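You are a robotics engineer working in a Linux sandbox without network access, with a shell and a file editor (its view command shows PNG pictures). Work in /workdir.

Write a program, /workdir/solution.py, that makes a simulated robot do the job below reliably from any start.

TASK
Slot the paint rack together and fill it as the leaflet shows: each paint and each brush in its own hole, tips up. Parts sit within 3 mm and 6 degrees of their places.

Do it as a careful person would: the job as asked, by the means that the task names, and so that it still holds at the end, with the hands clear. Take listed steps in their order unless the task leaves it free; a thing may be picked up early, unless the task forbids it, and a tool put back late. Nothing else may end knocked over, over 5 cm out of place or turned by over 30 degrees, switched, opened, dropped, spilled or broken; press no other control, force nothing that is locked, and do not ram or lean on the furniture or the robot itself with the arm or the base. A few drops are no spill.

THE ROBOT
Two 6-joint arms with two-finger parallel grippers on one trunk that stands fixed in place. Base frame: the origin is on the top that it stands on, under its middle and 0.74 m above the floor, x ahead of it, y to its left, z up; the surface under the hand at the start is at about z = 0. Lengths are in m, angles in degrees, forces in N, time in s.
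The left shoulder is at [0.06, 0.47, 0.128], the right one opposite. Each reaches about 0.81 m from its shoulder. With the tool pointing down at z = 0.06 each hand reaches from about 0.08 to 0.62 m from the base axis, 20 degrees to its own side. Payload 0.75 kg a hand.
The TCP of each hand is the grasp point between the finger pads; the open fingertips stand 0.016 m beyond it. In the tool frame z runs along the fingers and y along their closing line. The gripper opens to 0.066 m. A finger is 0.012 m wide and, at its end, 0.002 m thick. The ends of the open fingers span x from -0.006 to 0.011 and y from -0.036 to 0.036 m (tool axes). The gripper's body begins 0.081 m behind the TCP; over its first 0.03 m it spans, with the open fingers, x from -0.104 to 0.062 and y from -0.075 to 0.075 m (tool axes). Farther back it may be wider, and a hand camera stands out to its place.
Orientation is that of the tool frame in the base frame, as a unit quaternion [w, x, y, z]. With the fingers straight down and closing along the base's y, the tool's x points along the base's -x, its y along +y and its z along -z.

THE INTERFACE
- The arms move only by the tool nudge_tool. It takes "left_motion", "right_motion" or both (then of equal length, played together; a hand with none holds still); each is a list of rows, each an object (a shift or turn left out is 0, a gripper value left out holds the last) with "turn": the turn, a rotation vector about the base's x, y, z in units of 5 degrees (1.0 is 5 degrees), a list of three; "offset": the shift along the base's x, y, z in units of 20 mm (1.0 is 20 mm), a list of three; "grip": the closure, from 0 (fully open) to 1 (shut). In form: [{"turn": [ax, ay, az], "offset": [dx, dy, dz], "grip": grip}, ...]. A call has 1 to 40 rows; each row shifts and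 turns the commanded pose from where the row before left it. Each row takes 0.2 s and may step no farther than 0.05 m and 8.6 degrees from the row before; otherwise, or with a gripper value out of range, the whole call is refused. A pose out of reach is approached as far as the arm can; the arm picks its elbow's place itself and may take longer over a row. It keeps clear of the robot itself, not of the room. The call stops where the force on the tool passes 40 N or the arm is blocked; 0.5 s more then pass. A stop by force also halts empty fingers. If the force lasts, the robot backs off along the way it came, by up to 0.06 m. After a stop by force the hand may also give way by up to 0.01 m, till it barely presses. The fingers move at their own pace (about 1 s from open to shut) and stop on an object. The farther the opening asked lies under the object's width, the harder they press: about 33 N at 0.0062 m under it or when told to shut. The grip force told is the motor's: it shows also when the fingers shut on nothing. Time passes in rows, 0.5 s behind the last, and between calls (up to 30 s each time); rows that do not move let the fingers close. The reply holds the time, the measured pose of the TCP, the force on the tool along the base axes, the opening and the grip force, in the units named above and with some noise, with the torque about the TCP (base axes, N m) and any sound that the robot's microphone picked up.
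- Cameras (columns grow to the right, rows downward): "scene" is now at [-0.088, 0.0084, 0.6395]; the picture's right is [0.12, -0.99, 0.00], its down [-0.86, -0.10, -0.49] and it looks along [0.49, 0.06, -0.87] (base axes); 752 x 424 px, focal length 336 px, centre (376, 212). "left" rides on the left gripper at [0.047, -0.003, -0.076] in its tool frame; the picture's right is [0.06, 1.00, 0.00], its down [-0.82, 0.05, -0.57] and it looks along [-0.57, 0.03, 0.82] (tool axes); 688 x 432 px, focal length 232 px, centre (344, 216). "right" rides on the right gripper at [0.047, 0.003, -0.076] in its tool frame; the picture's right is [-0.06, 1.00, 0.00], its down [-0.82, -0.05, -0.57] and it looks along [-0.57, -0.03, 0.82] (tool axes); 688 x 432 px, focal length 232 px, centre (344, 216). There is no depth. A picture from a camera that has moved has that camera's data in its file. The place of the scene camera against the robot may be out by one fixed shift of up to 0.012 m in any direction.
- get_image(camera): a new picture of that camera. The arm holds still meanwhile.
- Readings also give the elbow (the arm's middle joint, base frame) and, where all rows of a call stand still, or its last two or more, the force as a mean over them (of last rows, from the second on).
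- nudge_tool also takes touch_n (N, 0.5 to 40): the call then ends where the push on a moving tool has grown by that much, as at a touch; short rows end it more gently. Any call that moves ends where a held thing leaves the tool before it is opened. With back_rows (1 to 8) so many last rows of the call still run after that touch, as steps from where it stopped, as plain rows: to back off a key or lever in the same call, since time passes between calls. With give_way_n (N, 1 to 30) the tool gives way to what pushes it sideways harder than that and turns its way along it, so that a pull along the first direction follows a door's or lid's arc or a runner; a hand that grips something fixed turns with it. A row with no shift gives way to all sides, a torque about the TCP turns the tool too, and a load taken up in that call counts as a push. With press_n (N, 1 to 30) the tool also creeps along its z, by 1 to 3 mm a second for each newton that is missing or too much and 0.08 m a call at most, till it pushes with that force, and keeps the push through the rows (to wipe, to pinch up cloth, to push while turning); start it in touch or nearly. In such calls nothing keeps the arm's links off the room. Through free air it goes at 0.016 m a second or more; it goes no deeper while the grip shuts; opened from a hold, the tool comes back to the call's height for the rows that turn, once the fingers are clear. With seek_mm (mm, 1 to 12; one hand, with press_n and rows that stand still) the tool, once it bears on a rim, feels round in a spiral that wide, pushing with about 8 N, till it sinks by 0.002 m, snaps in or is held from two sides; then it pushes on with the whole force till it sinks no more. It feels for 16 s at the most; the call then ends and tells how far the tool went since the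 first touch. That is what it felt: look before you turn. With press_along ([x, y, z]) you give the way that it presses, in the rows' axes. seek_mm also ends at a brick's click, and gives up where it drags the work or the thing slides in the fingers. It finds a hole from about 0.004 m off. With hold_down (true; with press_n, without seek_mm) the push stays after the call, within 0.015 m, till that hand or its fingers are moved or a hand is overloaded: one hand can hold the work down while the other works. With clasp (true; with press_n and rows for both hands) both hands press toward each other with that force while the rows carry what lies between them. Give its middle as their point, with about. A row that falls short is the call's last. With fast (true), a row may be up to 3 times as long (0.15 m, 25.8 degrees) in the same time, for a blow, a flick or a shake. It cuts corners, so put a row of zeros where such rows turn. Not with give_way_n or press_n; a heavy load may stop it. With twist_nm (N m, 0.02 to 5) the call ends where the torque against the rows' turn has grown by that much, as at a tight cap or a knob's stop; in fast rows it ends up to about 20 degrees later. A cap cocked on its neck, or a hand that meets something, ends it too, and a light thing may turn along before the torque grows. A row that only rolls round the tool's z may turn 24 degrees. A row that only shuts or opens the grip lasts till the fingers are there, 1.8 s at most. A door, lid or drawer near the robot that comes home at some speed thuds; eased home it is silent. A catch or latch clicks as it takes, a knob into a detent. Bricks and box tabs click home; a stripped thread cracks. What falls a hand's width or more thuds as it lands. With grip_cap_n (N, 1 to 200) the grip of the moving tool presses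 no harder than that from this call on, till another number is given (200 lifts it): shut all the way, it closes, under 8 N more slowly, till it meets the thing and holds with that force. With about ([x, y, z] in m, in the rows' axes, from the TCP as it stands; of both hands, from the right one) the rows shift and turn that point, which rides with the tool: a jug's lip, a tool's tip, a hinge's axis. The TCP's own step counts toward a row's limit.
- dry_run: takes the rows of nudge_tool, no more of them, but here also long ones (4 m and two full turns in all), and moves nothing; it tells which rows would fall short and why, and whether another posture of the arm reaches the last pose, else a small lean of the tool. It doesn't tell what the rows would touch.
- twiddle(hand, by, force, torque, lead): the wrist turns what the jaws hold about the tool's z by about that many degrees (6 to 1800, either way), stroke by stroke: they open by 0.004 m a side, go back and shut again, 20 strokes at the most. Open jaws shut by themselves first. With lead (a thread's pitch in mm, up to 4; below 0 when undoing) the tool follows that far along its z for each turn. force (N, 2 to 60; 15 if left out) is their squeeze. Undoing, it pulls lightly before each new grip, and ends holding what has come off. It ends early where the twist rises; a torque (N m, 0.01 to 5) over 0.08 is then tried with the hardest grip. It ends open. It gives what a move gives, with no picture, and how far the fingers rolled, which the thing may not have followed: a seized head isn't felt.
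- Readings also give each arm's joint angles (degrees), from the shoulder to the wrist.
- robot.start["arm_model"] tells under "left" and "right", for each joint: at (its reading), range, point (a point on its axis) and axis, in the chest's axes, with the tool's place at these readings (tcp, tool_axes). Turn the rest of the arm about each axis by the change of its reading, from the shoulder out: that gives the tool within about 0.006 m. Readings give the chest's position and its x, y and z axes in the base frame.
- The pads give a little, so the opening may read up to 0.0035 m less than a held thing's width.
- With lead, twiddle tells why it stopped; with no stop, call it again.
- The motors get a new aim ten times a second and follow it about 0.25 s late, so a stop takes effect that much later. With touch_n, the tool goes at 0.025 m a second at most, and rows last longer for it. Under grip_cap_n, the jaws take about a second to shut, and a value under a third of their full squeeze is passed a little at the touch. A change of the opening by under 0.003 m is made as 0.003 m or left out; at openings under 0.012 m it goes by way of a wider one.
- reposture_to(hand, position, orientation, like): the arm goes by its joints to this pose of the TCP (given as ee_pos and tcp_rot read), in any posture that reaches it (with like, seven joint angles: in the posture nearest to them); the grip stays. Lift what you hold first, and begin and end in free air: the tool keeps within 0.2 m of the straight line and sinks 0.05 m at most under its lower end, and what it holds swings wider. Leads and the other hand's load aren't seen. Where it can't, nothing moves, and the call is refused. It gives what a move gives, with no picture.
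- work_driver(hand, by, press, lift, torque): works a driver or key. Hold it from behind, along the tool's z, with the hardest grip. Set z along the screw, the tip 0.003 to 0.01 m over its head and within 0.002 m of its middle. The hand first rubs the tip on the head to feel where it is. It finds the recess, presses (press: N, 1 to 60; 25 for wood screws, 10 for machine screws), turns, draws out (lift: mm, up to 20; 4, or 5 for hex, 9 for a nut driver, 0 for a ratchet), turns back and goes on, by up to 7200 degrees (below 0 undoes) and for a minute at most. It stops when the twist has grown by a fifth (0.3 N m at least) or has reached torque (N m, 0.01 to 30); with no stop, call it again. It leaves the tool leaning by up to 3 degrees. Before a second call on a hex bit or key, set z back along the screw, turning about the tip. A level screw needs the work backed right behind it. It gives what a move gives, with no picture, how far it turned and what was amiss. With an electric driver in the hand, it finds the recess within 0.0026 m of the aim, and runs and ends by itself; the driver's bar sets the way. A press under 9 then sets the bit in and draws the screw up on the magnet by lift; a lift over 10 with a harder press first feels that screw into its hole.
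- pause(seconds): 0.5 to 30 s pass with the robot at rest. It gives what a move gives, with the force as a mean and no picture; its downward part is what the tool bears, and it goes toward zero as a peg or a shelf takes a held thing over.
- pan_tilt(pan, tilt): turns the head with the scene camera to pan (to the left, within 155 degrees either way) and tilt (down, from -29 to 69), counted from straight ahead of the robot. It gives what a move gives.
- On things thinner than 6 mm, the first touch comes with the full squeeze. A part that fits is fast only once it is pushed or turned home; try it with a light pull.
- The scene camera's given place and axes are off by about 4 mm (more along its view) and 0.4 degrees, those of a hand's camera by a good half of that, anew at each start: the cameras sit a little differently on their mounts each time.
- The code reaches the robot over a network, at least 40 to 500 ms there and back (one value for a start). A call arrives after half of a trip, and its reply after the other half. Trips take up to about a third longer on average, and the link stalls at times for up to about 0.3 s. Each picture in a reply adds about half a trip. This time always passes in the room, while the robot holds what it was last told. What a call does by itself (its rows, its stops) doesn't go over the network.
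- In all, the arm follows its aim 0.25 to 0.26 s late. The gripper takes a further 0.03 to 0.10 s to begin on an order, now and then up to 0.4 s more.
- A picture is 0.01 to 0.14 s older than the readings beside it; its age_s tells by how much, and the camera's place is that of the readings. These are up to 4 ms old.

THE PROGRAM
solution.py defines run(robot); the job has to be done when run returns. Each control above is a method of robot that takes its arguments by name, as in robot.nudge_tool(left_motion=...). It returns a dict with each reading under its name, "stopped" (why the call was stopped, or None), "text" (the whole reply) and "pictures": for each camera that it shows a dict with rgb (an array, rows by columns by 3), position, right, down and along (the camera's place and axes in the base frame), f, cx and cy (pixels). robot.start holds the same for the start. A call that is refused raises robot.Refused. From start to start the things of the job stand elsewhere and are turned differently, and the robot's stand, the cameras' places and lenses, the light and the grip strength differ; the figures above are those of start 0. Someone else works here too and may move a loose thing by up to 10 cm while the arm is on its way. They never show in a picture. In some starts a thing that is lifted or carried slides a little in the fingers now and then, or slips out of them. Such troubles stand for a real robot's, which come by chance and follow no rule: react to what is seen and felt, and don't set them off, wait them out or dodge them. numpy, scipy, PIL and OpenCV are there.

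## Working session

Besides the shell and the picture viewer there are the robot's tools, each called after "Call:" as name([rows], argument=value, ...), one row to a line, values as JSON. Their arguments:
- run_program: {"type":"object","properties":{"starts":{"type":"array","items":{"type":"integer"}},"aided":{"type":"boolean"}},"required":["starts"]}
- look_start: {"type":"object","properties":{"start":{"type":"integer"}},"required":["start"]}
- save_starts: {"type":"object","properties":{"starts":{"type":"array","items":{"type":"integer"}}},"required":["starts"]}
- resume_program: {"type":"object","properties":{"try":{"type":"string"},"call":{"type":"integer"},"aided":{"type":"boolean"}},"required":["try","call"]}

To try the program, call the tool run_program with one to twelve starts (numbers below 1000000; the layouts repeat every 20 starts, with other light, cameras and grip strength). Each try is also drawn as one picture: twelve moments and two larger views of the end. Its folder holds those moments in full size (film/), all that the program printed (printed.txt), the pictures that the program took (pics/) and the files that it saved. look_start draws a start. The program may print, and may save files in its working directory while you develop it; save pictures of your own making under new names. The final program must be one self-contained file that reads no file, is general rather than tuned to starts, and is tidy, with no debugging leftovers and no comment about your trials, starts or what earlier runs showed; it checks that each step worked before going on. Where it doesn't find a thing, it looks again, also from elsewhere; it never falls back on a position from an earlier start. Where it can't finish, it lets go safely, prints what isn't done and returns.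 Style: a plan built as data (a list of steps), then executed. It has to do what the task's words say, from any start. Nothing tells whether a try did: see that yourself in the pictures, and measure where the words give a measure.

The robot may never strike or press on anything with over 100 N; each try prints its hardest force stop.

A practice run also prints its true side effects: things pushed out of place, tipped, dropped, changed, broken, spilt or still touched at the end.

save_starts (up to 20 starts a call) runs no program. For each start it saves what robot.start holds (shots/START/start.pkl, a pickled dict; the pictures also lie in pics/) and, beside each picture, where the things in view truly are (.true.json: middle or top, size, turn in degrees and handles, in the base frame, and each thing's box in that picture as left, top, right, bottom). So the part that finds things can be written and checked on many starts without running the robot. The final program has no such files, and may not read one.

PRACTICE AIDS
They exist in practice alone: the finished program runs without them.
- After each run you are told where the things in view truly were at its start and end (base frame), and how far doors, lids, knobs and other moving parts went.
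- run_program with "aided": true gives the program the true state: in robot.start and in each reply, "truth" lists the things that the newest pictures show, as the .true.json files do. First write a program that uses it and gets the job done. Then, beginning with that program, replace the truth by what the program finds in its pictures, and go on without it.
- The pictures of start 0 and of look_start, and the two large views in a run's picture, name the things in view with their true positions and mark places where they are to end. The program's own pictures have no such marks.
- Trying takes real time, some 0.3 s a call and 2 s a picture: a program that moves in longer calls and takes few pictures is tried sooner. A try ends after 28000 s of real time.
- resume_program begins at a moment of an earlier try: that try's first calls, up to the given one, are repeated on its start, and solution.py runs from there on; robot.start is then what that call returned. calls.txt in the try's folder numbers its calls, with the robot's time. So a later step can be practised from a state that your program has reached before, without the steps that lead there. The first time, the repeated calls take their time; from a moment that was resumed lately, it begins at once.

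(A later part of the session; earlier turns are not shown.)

Call:
run_program(starts=[60,61,62,63,64,65,66,67,68,69,70,71], aided=true)

```text
start 60: the program ran to its end; ended at 1110 s after 598 calls; force stops 0; side effects: none; picture: runs/026_start60/film.png
truly, at the start (base frame, m): slotted rack base middle [0.267, -0.019, 0.011], turned -87.0 degrees; riser block middle [0.022, -0.143, 0.015], turned 64.0 degrees; stepped side panel middle [0.315, 0.213, 0.046], turned -166.0 degrees; stepped side panel middle [0.274, 0.203, 0.046], turned -166.0 degrees; notched back panel middle [0.356, 0.223, 0.055], turned -76.0 degrees; upper hole plate middle [0.426, -0.127, 0.003], turned 84.0 degrees; lower hole plate middle [0.357, -0.342, 0.017], turned 53.0 degrees; black paint dropper middle [0.26, 0.363, 0.04], turned -143.0 degrees; grey paint dropper middle [0.116, -0.094, 0.04], turned -83.0 degrees; white paint dropper middle [0.466, 0.004, 0.04], turned 92.0 degrees; yellow paint dropper middle [0.089, 0.286, 0.04], turned 84.0 degrees; brown paint dropper middle [0.397, 0.027, 0.04], turned -99.0 degrees; green paint dropper middle [0.131, 0.186, 0.04], turned 13.0 degrees; short orange brush middle [0.494, -0.339, 0.074], turned -113.0 degrees; short teal brush middle [0.514, -0.291, 0.074], turned -113.0 degrees; slotted parts holder middle [0.315, 0.213, 0.013], turned -76.0 degrees
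truly, at the end (base frame, m): slotted rack base middle [0.267, -0.019, 0.011], turned -86.0 degrees; riser block middle [0.285, -0.018, 0.027], turned 93.0 degrees; stepped side panel middle [0.272, -0.105, 0.043], turned -86.0 degrees; stepped side panel middle [0.262, 0.067, 0.043], turned -86.0 degrees; notched back panel middle [0.314, -0.015, 0.062], turned 93.0 degrees; upper hole plate middle [0.426, -0.127, 0.003], turned 84.0 degrees; lower hole plate middle [0.357, -0.342, 0.017], turned 53.0 degrees; black paint dropper middle [0.26, 0.363, 0.04], turned -143.0 degrees; grey paint dropper middle [0.116, -0.094, 0.04], turned -83.0 degrees; white paint dropper middle [0.466, 0.004, 0.04], turned 92.0 degrees; yellow paint dropper middle [0.089, 0.286, 0.04], turned 84.0 degrees; brown paint dropper middle [0.397, 0.027, 0.04], turned -99.0 degrees; green paint dropper middle [0.131, 0.186, 0.04], turned 13.0 degrees; short orange brush middle [0.494, -0.339, 0.074], turned -113.0 degrees; short teal brush middle [0.514, -0.291, 0.074], turned -113.0 degrees; slotted parts holder middle [0.315, 0.213, 0.013], turned -76.0 degrees

start 61: the program ran to its end; ended at 415 s after 235 calls; force stops 0; side effects: none; picture: runs/026_start61/film.png
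truly, at the start (base frame, m): slotted rack base middle [0.166, 0.026, 0.011], turned -73.0 degrees; riser block middle [0.207, -0.278, 0.015], turned 174.0 degrees; stepped side panel middle [0.421, 0.308, 0.046], turned 155.0 degrees; stepped side panel middle [0.383, 0.326, 0.046], turned 155.0 degrees; notched back panel middle [0.459, 0.29, 0.055], turned -115.0 degrees; upper hole plate middle [0.367, -0.255, 0.015], turned 80.0 degrees; lower hole plate middle [0.62, -0.362, 0.003], turned -108.0 degrees; black paint dropper middle [0.328, 0.028, 0.04], turned -25.0 degrees; grey paint dropper middle [0.293, 0.409, 0.04], turned 88.0 degrees; white paint dropper middle [0.302, 0.242, 0.04], turned 58.0 degrees; yellow paint dropper middle [0.274, 0.189, 0.04], turned 177.0 degrees; brown paint dropper middle [0.384, 0.039, 0.04], turned -136.0 degrees; green paint dropper middle [0.439, 0.092, 0.04], turned -130.0 degrees; short orange brush middle [0.498, -0.306, 0.074], turned -103.0 degrees; ribbed parts rest middle [0.386, -0.217, 0.007], turned -93.0 degrees; slotted parts holder middle [0.421, 0.308, 0.013], turned -115.0 degrees
truly, at the end (base frame, m): slotted rack base middle [0.166, 0.027, 0.011], turned -73.0 degrees; riser block middle [0.184, 0.032, 0.027], turned -73.0 degrees; stepped side panel middle [0.397, 0.306, 0.055], turned 155.0 degrees; stepped side panel middle [0.381, 0.327, 0.046], turned 155.0 degrees; notched back panel middle [0.459, 0.29, 0.055], turned -115.0 degrees; upper hole plate middle [0.367, -0.255, 0.015], turned 80.0 degrees; lower hole plate middle [0.62, -0.362, 0.003], turned -108.0 degrees; black paint dropper middle [0.328, 0.028, 0.04], turned -25.0 degrees; grey paint dropper middle [0.293, 0.409, 0.04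], turned 88.0 degrees; white paint dropper middle [0.302, 0.242, 0.04], turned 58.0 degrees; yellow paint dropper middle [0.274, 0.189, 0.04], turned 177.0 degrees; brown paint dropper middle [0.384, 0.039, 0.04], turned -136.0 degrees; green paint dropper middle [0.439, 0.092, 0.04], turned -130.0 degrees; short orange brush middle [0.498, -0.306, 0.074], turned -103.0 degrees; short teal brush middle [0.51, -0.255, 0.074], turned -103.0 degrees; slotted parts holder middle [0.421, 0.308, 0.013], turned -115.0 degrees

start 62: the program ran to its end; ended at 1054 s after 515 calls; force stops 1, the hardest at 45 N; side effects: none; picture: runs/026_start62/film.png
truly, at the start (base frame, m): slotted rack base middle [0.207, 0.018, 0.011], turned -64.0 degrees; riser block middle [0.041, -0.182, 0.015], turned 19.0 degrees; stepped side panel middle [0.34, 0.275, 0.046], turned -178.0 degrees; stepped side panel middle [0.298, 0.273, 0.046], turned -178.0 degrees; notched back panel middle [0.382, 0.277, 0.055], turned -88.0 degrees; upper hole plate middle [0.368, -0.227, 0.01], turned 89.0 degrees; lower hole plate middle [0.209, -0.286, 0.012], turned -69.0 degrees; black paint dropper middle [0.339, 0.136, 0.04], turned -90.0 degrees; grey paint dropper middle [-0.001, 0.185, 0.04], turned 9.0 degrees; white paint dropper middle [0.349, 0.031, 0.04], turned 167.0 degrees; yellow paint dropper middle [0.226, 0.41, 0.04], turned -41.0 degrees; brown paint dropper middle [0.174, 0.27, 0.04], turned 11.0 degrees; green paint dropper middle [0.382, -0.04, 0.04], turned 29.0 degrees; short orange brush middle [0.437, -0.297, 0.074], turned -109.0 degrees; short teal brush middle [0.454, -0.248, 0.074], turned -109.0 degrees; brush stand block middle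 [0.445, -0.273, 0.02], turned -19.0 degrees
truly, at the end (base frame, m): slotted rack base middle [0.209, 0.017, 0.011], turned -64.0 degrees; riser block middle [0.225, 0.025, 0.027], turned -64.0 degrees; stepped side panel middle [0.247, -0.061, 0.043], turned -64.0 degrees; stepped side panel middle [0.17, 0.094, 0.043], turned -64.0 degrees; notched back panel middle [0.251, 0.036, 0.062], turned -64.0 degrees; upper hole plate middle [0.375, -0.227, 0.003], turned 91.0 degrees; lower hole plate middle [0.207, -0.294, 0.011], turned -67.0 degrees; black paint dropper middle [0.339, 0.136, 0.04], turned -90.0 degrees; grey paint dropper middle [-0.001, 0.185, 0.04], turned 9.0 degrees; white paint dropper middle [0.349, 0.031, 0.04], turned 167.0 degrees; yellow paint dropper middle [0.226, 0.41, 0.04], turned -41.0 degrees; brown paint dropper middle [0.174, 0.27, 0.04], turned 11.0 degrees; green paint dropper middle [0.382, -0.04, 0.04], turned 29.0 degrees; short orange brush middle [0.437, -0.297, 0.074], turned -109.0 degrees; short teal brush middle [0.454, -0.248, 0.074], turned -109.0 degrees; brush stand block middle [0.445, -0.273, 0.02], turned -19.0 degrees

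start 63: the program ran to its end; ended at 916 s after 521 calls; force stops 0; side effects: none; picture: runs/026_start63/film.png
truly, at the start (base frame, m): slotted rack base middle [0.264, -0.024, 0.011], turned -93.0 degrees; riser block middle [0.142, -0.259, 0.015], turned 22.0 degrees; stepped side panel middle [0.388, 0.266, 0.046], turned 166.0 degrees; stepped side panel middle [0.348, 0.276, 0.046], turned 166.0 degrees; notched back panel middle [0.429, 0.255, 0.055], turned -104.0 degrees; upper hole plate middle [0.388, -0.276, 0.017], turned -102.0 degrees; lower hole plate middle [0.284, -0.316, 0.012], turned 79.0 degrees; black paint dropper middle [0.378, 0.013, 0.04], turned -33.0 degrees; grey paint dropper middle [0.431, 0.029, 0.04], turned -70.0 degrees; white paint dropper middle [0.097, 0.35, 0.04], turned -27.0 degrees; yellow paint dropper middle [0.353, 0.123, 0.04], turned -96.0 degrees; brown paint dropper middle [0.02, 0.077, 0.04], turned 156.0 degrees; green paint dropper middle [0.434, -0.125, 0.04], turned -97.0 degrees; short orange brush middle [0.499, -0.339, 0.074], turned -98.0 degrees; short teal brush middle [0.506, -0.287, 0.074], turned -98.0 degrees; ribbed parts rest middle [0.35, -0.269, 0.007], turned -102.0 degrees
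truly, at the end (base frame, m): slotted rack base middle [0.264, -0.024, 0.011], turned -93.0 degrees; riser block middle [0.283, -0.024, 0.027], turned 87.0 degrees; stepped side panel middle [0.26, -0.109, 0.043], turned -93.0 degrees; stepped side panel middle [0.27, 0.062, 0.043], turned -93.0 degrees; notched back panel middle [0.312, -0.025, 0.062], turned -93.0 degrees; upper hole plate middle [0.388, -0.276, 0.017], turned -102.0 degrees; lower hole plate middle [0.284, -0.316, 0.012], turned 79.0 degrees; black paint dropper middle [0.378, 0.013, 0.04], turned -33.0 degrees; grey paint dropper middle [0.431, 0.029, 0.04], turned -70.0 degrees; white paint dropper middle [0.097, 0.35, 0.04], turned -27.0 degrees; yellow paint dropper middle [0.304, 0.108, 0.012], turned -73.0 degrees; brown paint dropper middle [0.02, 0.077, 0.04], turned 156.0 degrees; green paint dropper middle [0.434, -0.125, 0.04], turned -97.0 degrees; short orange brush middle [0.499, -0.339, 0.074], turned -98.0 degrees; short teal brush middle [0.506, -0.287, 0.074], turned -98.0 degrees; ribbed parts rest middle [0.35, -0.269, 0.007], turned -102.0 degrees

start 64: the program ran to its end; ended at 1039 s after 615 calls; force stops 0; side effects: none; picture: runs/026_start64/film.png
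truly, at the start (base frame, m): slotted rack base middle [0.296, -0.025, 0.011], turned -90.0 degrees; riser block middle [0.165, -0.223, 0.015], turned 21.0 degrees; stepped side panel middle [0.382, 0.216, 0.046], turned 169.0 degrees; stepped side panel middle [0.34, 0.224, 0.046], turned 169.0 degrees; notched back panel middle [0.423, 0.208, 0.055], turned -101.0 degrees; upper hole plate middle [0.405, -0.089, 0.003], turned -93.0 degrees; lower hole plate middle [0.282, -0.387, 0.014], turned -15.0 degrees; black paint dropper middle [0.448, 0.04, 0.04], turned 83.0 degrees; grey paint dropper middle [0.263, 0.361, 0.04], turned -116.0 degrees; white paint dropper middle [0.398, 0.055, 0.04], turned -141.0 degrees; yellow paint dropper middle [0.064, 0.327, 0.04], turned 108.0 degrees; brown paint dropper middle [0.202, 0.132, 0.04], turned 27.0 degrees; green paint dropper middle [0.232, 0.283, 0.04], turned 27.0 degrees; short orange brush middle [0.498, -0.318, 0.074], turned -93.0 degrees; short teal brush middle [0.5, -0.266, 0.074], turned -93.0 degrees; slotted parts holder middle [0.382, 0.216, 0.013], turned -101.0 degrees
truly, at the end (base frame, m): slotted rack base middle [0.297, -0.028, 0.011], turned -88.0 degrees; riser block middle [0.315, -0.027, 0.027], turned -88.0 degrees; stepped side panel middle [0.3, -0.115, 0.043], turned -88.0 degrees; stepped side panel middle [0.295, 0.057, 0.043], turned -88.0 degrees; notched back panel middle [0.344, -0.028, 0.062], turned 92.0 degrees; upper hole plate middle [0.316, -0.028, 0.077], turned 92.0 degrees; lower hole plate middle [0.266, -0.03, 0.045], turned 92.0 degrees; black paint dropper middle [0.448, 0.04, 0.04], turned 83.0 degrees; grey paint dropper middle [0.263, 0.361, 0.04], turned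 -116.0 degrees; white paint dropper middle [0.398, 0.055, 0.04], turned -141.0 degrees; yellow paint dropper middle [0.064, 0.327, 0.04], turned 108.0 degrees; brown paint dropper middle [0.202, 0.132, 0.04], turned 27.0 degrees; green paint dropper middle [0.232, 0.283, 0.04], turned 27.0 degrees; short orange brush middle [0.498, -0.318, 0.074], turned -93.0 degrees; short teal brush middle [0.5, -0.266, 0.074], turned -93.0 degrees; slotted parts holder middle [0.381, 0.216, 0.013], turned -101.0 degrees

start 65: the program ran to its end; ended at 923 s after 467 calls; force stops 0; side effects: none; picture: runs/026_start65/film.png
truly, at the start (base frame, m): slotted rack base middle [0.379, 0.049, 0.011], turned 87.0 degrees; riser block middle [0.23, -0.311, 0.015], turned 107.0 degrees; stepped side panel middle [0.448, 0.269, 0.046], turned -179.0 degrees; stepped side panel middle [0.406, 0.268, 0.046], turned -179.0 degrees; notched back panel middle [0.49, 0.27, 0.055], turned -89.0 degrees; upper hole plate middle [0.388, -0.274, 0.015], turned 93.0 degrees; lower hole plate middle [0.311, -0.269, 0.014], turned -91.0 degrees; black paint dropper middle [0.217, 0.401, 0.04], turned 16.0 degrees; grey paint dropper middle [0.25, -0.112, 0.04], turned 167.0 degrees; white paint dropper middle [0.185, 0.248, 0.04], turned 64.0 degrees; yellow paint dropper middle [0.323, 0.332, 0.04], turned 85.0 degrees; brown paint dropper middle [0.399, 0.374, 0.04], turned -143.0 degrees; green paint dropper middle [0.294, 0.199, 0.04], turned 36.0 degrees; short teal brush middle [0.509, -0.225, 0.074], turned -83.0 degrees; ribbed parts rest middle [0.381, -0.22, 0.007], turned -90.0 degrees; slotted parts holder middle [0.448, 0.269, 0.013], turned -89.0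 degrees
truly, at the end (base frame, m): slotted rack base middle [0.38, 0.049, 0.011], turned 87.0 degrees; riser block middle [0.362, 0.05, 0.027], turned -93.0 degrees; stepped side panel middle [0.374, -0.037, 0.043], turned 86.0 degrees; stepped side panel middle [0.384, 0.134, 0.043], turned 86.0 degrees; notched back panel middle [0.332, 0.052, 0.062], turned 87.0 degrees; upper hole plate middle [0.388, -0.274, 0.015], turned 93.0 degrees; lower hole plate middle [0.311, -0.269, 0.014], turned -91.0 degrees; black paint dropper middle [0.217, 0.401, 0.04], turned 16.0 degrees; grey paint dropper middle [0.25, -0.112, 0.04], turned 167.0 degrees; yellow paint dropper middle [0.323, 0.332, 0.04], turned 85.0 degrees; brown paint dropper middle [0.399, 0.374, 0.04], turned -143.0 degrees; green paint dropper middle [0.294, 0.199, 0.04], turned 36.0 degrees; short orange brush middle [0.514, -0.276, 0.074], turned -83.0 degrees; short teal brush middle [0.509, -0.225, 0.074], turned -83.0 degrees; ribbed parts rest middle [0.381, -0.22, 0.007], turned -90.0 degrees; slotted parts holder middle [0.446, 0.27, 0.013], turned -89.0 degrees

start 66: the program ran to its end; ended at 2524 s after 1460 calls; force stops 0; side effects: none; picture: runs/026_start66/film.png
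truly, at the start (base frame, m): slotted rack base middle [0.377, 0.03, 0.011], turned -87.0 degrees; riser block middle [0.129, -0.106, 0.015], turned -109.0 degrees; stepped side panel middle [0.433, 0.237, 0.046], turned -176.0 degrees; stepped side panel middle [0.391, 0.234, 0.046], turned -176.0 degrees; notched back panel middle [0.475, 0.24, 0.055], turned -86.0 degrees; upper hole plate middle [0.429, -0.212, 0.017], turned -58.0 degrees; lower hole plate middle [0.327, -0.247, 0.012], turned 122.0 degrees; black paint dropper middle [0.317, 0.197, 0.04], turned 5.0 degrees; grey paint dropper middle [0.412, 0.385, 0.04], turned -120.0 degrees; white paint dropper middle [0.175, 0.21, 0.04], turned -172.0 degrees; yellow paint dropper middle [0.241, 0.197, 0.04], turned 137.0 degrees; brown paint dropper middle [0.159, 0.289, 0.04], turned 93.0 degrees; green paint dropper middle [0.192, 0.059, 0.04], turned -57.0 degrees; short orange brush middle [0.615, -0.269, 0.074], turned -64.0 degrees; short teal brush middle [0.593, -0.222, 0.074], turned -64.0 degrees; slotted parts holder middle [0.433, 0.237, 0.013], turned -86.0 degrees
truly, at the end (base frame, m): slotted rack base middle [0.378, 0.03, 0.011], turned -87.0 degrees; riser block middle [0.396, 0.03, 0.027], turned -87.0 degrees; stepped side panel middle [0.372, 0.116, 0.043], turned -86.0 degrees; stepped side panel middle [0.382, -0.056, 0.043], turned -86.0 degrees; notched back panel middle [0.425, 0.032, 0.062], turned -87.0 degrees; upper hole plate middle [0.396, 0.031, 0.077], turned -87.0 degrees; lower hole plate middle [0.347, 0.027, 0.045], turned -87.0 degrees; black paint dropper middle [0.393, 0.091, 0.082], turned 112.0 degrees; grey paint dropper middle [0.395, 0.051, 0.082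], turned 64.0 degrees; white paint dropper middle [0.398, 0.011, 0.082], turned 129.0 degrees; yellow paint dropper middle [0.4, -0.029, 0.082], turned 5.0 degrees; brown paint dropper middle [0.345, 0.047, 0.052], turned 16.0 degrees; green paint dropper middle [0.349, 0.007, 0.052], turned -98.0 degrees; short orange brush middle [0.61, -0.311, 0.005], turned 101.0 degrees; short teal brush middle [0.662, -0.199, 0.024], turned -86.0 degrees; slotted parts holder middle [0.433, 0.237, 0.013], turned -86.0 degrees

start 67: the program ran to its end; ended at 2483 s after 1417 calls; force stops 0; side effects: none; picture: runs/026_start67/film.png
truly, at the start (base frame, m): slotted rack base middle [0.354, -0.009, 0.011], turned -86.0 degrees; riser block middle [0.21, -0.264, 0.015], turned -94.0 degrees; stepped side panel middle [0.35, 0.212, 0.046], turned -180.0 degrees; stepped side panel middle [0.308, 0.212, 0.046], turned -180.0 degrees; notched back panel middle [0.392, 0.212, 0.055], turned -90.0 degrees; upper hole plate middle [0.385, -0.259, 0.017], turned -94.0 degrees; lower hole plate middle [0.058, -0.208, 0.003], turned 76.0 degrees; black paint dropper middle [0.238, 0.122, 0.04], turned 150.0 degrees; grey paint dropper middle [0.289, 0.319, 0.04], turned 62.0 degrees; white paint dropper middle [0.223, -0.052, 0.04], turned -33.0 degrees; yellow paint dropper middle [0.235, 0.354, 0.04], turned -8.0 degrees; brown paint dropper middle [0.225, -0.124, 0.04], turned 128.0 degrees; green paint dropper middle [0.23, 0.183, 0.04], turned -15.0 degrees; short orange brush middle [0.516, -0.354, 0.074], turned -99.0 degrees; short teal brush middle [0.524, -0.303, 0.074], turned -99.0 degrees; slotted parts holder middle [0.35, 0.212, 0.013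], turned -90.0 degrees
truly, at the end (base frame, m): slotted rack base middle [0.354, -0.014, 0.011], turned -85.0 degrees; riser block middle [0.372, -0.012, 0.027], turned 95.0 degrees; stepped side panel middle [0.362, -0.099, 0.043], turned -85.0 degrees; stepped side panel middle [0.346, 0.072, 0.043], turned -85.0 degrees; notched back panel middle [0.401, -0.009, 0.062], turned 95.0 degrees; upper hole plate middle [0.372, -0.012, 0.077], turned 95.0 degrees; lower hole plate middle [0.323, -0.017, 0.045], turned 95.0 degrees; black paint dropper middle [0.367, 0.048, 0.082], turned -77.0 degrees; grey paint dropper middle [0.371, 0.008, 0.082], turned -97.0 degrees; white paint dropper middle [0.374, -0.032, 0.082], turned -128.0 degrees; yellow paint dropper middle [0.377, -0.071, 0.082], turned 162.0 degrees; brown paint dropper middle [0.322, 0.004, 0.052], turned -56.0 degrees; green paint dropper middle [0.326, -0.037, 0.052], turned 5.0 degrees; short orange brush middle [0.316, 0.04, 0.078], turned -56.0 degrees; short teal brush middle [0.328, -0.074, 0.078], turned -51.0 degrees; ribbed parts rest middle [0.346, -0.256, 0.007], turned -94.0 degrees

start 68: the program ran to its end; ended at 2192 s after 1439 calls; force stops 0; side effects: none; picture: runs/026_start68/film.png
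truly, at the start (base frame, m): slotted rack base middle [0.276, -0.022, 0.011], turned -11.0 degrees; riser block middle [0.073, -0.304, 0.015], turned 40.0 degrees; stepped side panel middle [0.321, 0.27, 0.046], turned -180.0 degrees; stepped side panel middle [0.279, 0.27, 0.046], turned -180.0 degrees; notched back panel middle [0.363, 0.27, 0.055], turned -90.0 degrees; upper hole plate middle [0.303, -0.249, 0.017], turned -101.0 degrees; lower hole plate middle [0.207, -0.226, 0.017], turned 81.0 degrees; black paint dropper middle [0.084, 0.218, 0.04], turned -110.0 degrees; grey paint dropper middle [0.101, 0.141, 0.04], turned 10.0 degrees; white paint dropper middle [0.452, 0.275, 0.04], turned -96.0 degrees; yellow paint dropper middle [0.155, 0.303, 0.04], turned 120.0 degrees; brown paint dropper middle [0.19, 0.379, 0.012], turned -117.0 degrees; green paint dropper middle [0.156, 0.23, 0.04], turned -175.0 degrees; short orange brush middle [0.424, -0.287, 0.074], turned -72.0 degrees; short teal brush middle [0.408, -0.238, 0.074], turned -72.0 degrees; slotted parts holder middle [0.321, 0.27, 0.013], turned -90.0 degrees
truly, at the end (base frame, m): slotted rack base middle [0.276, -0.022, 0.011], turned -9.0 degrees; riser block middle [0.279, -0.005, 0.027], turned -9.0 degrees; stepped side panel middle [0.191, -0.009, 0.043], turned -9.0 degrees; stepped side panel middle [0.361, -0.036, 0.043], turned -9.0 degrees; notched back panel middle [0.284, 0.024, 0.062], turned 171.0 degrees; upper hole plate middle [0.28, -0.005, 0.077], turned -9.0 degrees; lower hole plate middle [0.272, -0.053, 0.045], turned -9.0 degrees; black paint dropper middle [0.221, 0.004, 0.082], turned 145.0 degrees; grey paint dropper middle [0.26, -0.002, 0.082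], turned 151.0 degrees; white paint dropper middle [0.3, -0.009, 0.082], turned -106.0 degrees; yellow paint dropper middle [0.338, -0.014, 0.082], turned -129.0 degrees; brown paint dropper middle [0.252, -0.05, 0.052], turned -130.0 degrees; green paint dropper middle [0.292, -0.055, 0.052], turned 10.0 degrees; short orange brush middle [0.216, -0.042, 0.078], turned 124.0 degrees; short teal brush middle [0.333, -0.064, 0.078], turned 96.0 degrees; brush stand block middle [0.415, -0.263, 0.02], turned 18.0 degrees

start 69: the program ran to its end; ended at 2314 s after 1269 calls; force stops 0; side effects: none; picture: runs/026_start69/film.png
truly, at the start (base frame, m): slotted rack base middle [0.331, 0.026, 0.011], turned 105.0 degrees; riser block middle [-0.014, -0.12, 0.015], turned -33.0 degrees; stepped side panel middle [0.329, 0.267, 0.046], turned -179.0 degrees; stepped side panel middle [0.287, 0.266, 0.046], turned -179.0 degrees; notched back panel middle [0.371, 0.268, 0.055], turned -89.0 degrees; upper hole plate middle [0.208, -0.251, 0.017], turned -93.0 degrees; lower hole plate middle [0.13, -0.247, 0.017], turned -93.0 degrees; black paint dropper middle [0.079, 0.179, 0.04], turned -52.0 degrees; grey paint dropper middle [0.146, 0.215, 0.04], turned -103.0 degrees; white paint dropper middle [0.24, 0.367, 0.04], turned 74.0 degrees; yellow paint dropper middle [0.201, 0.072, 0.04], turned -153.0 degrees; brown paint dropper middle [0.018, 0.237, 0.04], turned 25.0 degrees; green paint dropper middle [0.432, 0.329, 0.04], turned 97.0 degrees; short orange brush middle [0.389, -0.331, 0.074], turned -104.0 degrees; short teal brush middle [0.401, -0.28, 0.074], turned -104.0 degrees; leaflet middle [0.543, 0.026, 0.133], turned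 -91.0 degrees
truly, at the end (base frame, m): slotted rack base middle [0.332, 0.027, 0.011], turned 106.0 degrees; riser block middle [0.315, 0.022, 0.027], turned 106.0 degrees; stepped side panel middle [0.355, -0.056, 0.043], turned 105.0 degrees; stepped side panel middle [0.309, 0.109, 0.043], turned 105.0 degrees; notched back panel middle [0.287, 0.014, 0.062], turned -75.0 degrees; upper hole plate middle [0.315, 0.022, 0.077], turned 106.0 degrees; lower hole plate middle [0.363, 0.034, 0.045], turned 106.0 degrees; black paint dropper middle [0.332, -0.037, 0.082], turned 98.0 degrees; grey paint dropper middle [0.321, 0.001, 0.082], turned 17.0 degrees; white paint dropper middle [0.31, 0.04, 0.082], turned -61.0 degrees; yellow paint dropper middle [0.299, 0.079, 0.082], turned 162.0 degrees; brown paint dropper middle [0.369, 0.014, 0.052], turned -154.0 degrees; green paint dropper middle [0.358, 0.053, 0.052], turned -128.0 degrees; short orange brush middle [0.379, -0.023, 0.078], turned -10.0 degrees; short teal brush middle [0.348, 0.09, 0.078], turned -75.0 degrees; brush stand block middle [0.395, -0.306, 0.02], turned -13.0 degrees

start 70: the program ran to its end; ended at 1943 s after 1240 calls; force stops 0; side effects: none; picture: runs/026_start70/film.png
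truly, at the start (base frame, m): slotted rack base middle [0.295, -0.023, 0.011], turned -86.0 degrees; riser block middle [0.036, -0.196, 0.015], turned 54.0 degrees; stepped side panel middle [0.385, 0.229, 0.046], turned 173.0 degrees; stepped side panel middle [0.343, 0.234, 0.046], turned 173.0 degrees; notched back panel middle [0.427, 0.224, 0.055], turned -97.0 degrees; upper hole plate middle [0.433, -0.127, 0.003], turned -74.0 degrees; lower hole plate middle [0.271, -0.28, 0.017], turned -116.0 degrees; black paint dropper middle [0.119, 0.102, 0.04], turned 75.0 degrees; grey paint dropper middle [0.161, -0.155, 0.04], turned -28.0 degrees; white paint dropper middle [0.355, 0.135, 0.04], turned -109.0 degrees; yellow paint dropper middle [0.241, 0.19, 0.04], turned 69.0 degrees; brown paint dropper middle [0.057, 0.324, 0.04], turned -72.0 degrees; green paint dropper middle [0.093, 0.153, 0.04], turned -178.0 degrees; short orange brush middle [0.448, -0.387, 0.074], turned -100.0 degrees; short teal brush middle [0.457, -0.336, 0.074], turned -100.0 degrees; slotted parts holder middle [0.385, 0.229, 0.013], turned -97.0 degrees
truly, at the end (base frame, m): slotted rack base middle [0.295, -0.023, 0.011], turned -86.0 degrees; riser block middle [0.314, -0.021, 0.027], turned -86.0 degrees; stepped side panel middle [0.29, 0.063, 0.043], turned -86.0 degrees; stepped side panel middle [0.302, -0.109, 0.043], turned -86.0 degrees; notched back panel middle [0.342, -0.02, 0.062], turned -86.0 degrees; upper hole plate middle [0.314, -0.021, 0.077], turned 94.0 degrees; lower hole plate middle [0.265, -0.024, 0.045], turned -86.0 degrees; black paint dropper middle [0.31, 0.038, 0.082], turned -132.0 degrees; grey paint dropper middle [0.313, -0.001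, 0.082], turned 140.0 degrees; white paint dropper middle [0.315, -0.041, 0.082], turned -91.0 degrees; yellow paint dropper middle [0.319, -0.081, 0.082], turned -153.0 degrees; brown paint dropper middle [0.264, -0.005, 0.052], turned 142.0 degrees; green paint dropper middle [0.267, -0.045, 0.052], turned 51.0 degrees; short orange brush middle [0.261, 0.036, 0.078], turned 93.0 degrees; short teal brush middle [0.271, -0.082, 0.078], turned 139.0 degrees; brush stand block middle [0.452, -0.362, 0.02], turned -11.0 degrees

start 71: the program ran to its end; ended at 2281 s after 1344 calls; force stops 0; side effects: none; picture: runs/026_start71/film.png
truly, at the start (base frame, m): slotted rack base middle [0.259, 0.054, 0.011], turned 83.0 degrees; riser block middle [0.218, -0.293, 0.015], turned 93.0 degrees; stepped side panel middle [0.347, 0.268, 0.046], turned -175.0 degrees; stepped side panel middle [0.305, 0.264, 0.046], turned -175.0 degrees; notched back panel middle [0.389, 0.272, 0.055], turned -85.0 degrees; upper hole plate middle [0.37, -0.249, 0.017], turned -87.0 degrees; lower hole plate middle [0.292, -0.253, 0.017], turned -87.0 degrees; black paint dropper middle [0.448, 0.084, 0.04], turned -120.0 degrees; grey paint dropper middle [0.541, 0.315, 0.04], turned 177.0 degrees; white paint dropper middle [0.388, 0.119, 0.04], turned -82.0 degrees; yellow paint dropper middle [0.188, 0.217, 0.04], turned -13.0 degrees; brown paint dropper middle [0.21, 0.409, 0.04], turned -37.0 degrees; green paint dropper middle [0.373, -0.034, 0.04], turned -19.0 degrees; short orange brush middle [0.509, -0.259, 0.074], turned -102.0 degrees; short teal brush middle [0.52, -0.208, 0.074], turned -102.0 degrees; slotted parts holder middle [0.347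, 0.268, 0.013], turned -85.0 degrees
truly, at the end (base frame, m): slotted rack base middle [0.259, 0.054, 0.011], turned 83.0 degrees; riser block middle [0.241, 0.056, 0.027], turned -97.0 degrees; stepped side panel middle [0.27, 0.139, 0.043], turned 83.0 degrees; stepped side panel middle [0.249, -0.032, 0.043], turned 83.0 degrees; notched back panel middle [0.213, 0.06, 0.062], turned -97.0 degrees; upper hole plate middle [0.242, 0.056, 0.077], turned 83.0 degrees; lower hole plate middle [0.29, 0.05, 0.045], turned 83.0 degrees; black paint dropper middle [0.235, -0.004, 0.082], turned -68.0 degrees; grey paint dropper middle [0.573, 0.259, 0.015], turned -158.0 degrees; white paint dropper middle [0.244, 0.076, 0.082], turned -122.0 degrees; yellow paint dropper middle [0.249, 0.115, 0.082], turned -50.0 degrees; brown paint dropper middle [0.288, 0.03, 0.052], turned 166.0 degrees; green paint dropper middle [0.293, 0.069, 0.052], turned 52.0 degrees; short orange brush middle [0.281, -0.012, 0.078], turned -112.0 degrees; short teal brush middle [0.298, 0.11, 0.078], turned -6.0 degrees; slotted parts holder middle [0.347, 0.268, 0.013], turned -85.0 degrees
```

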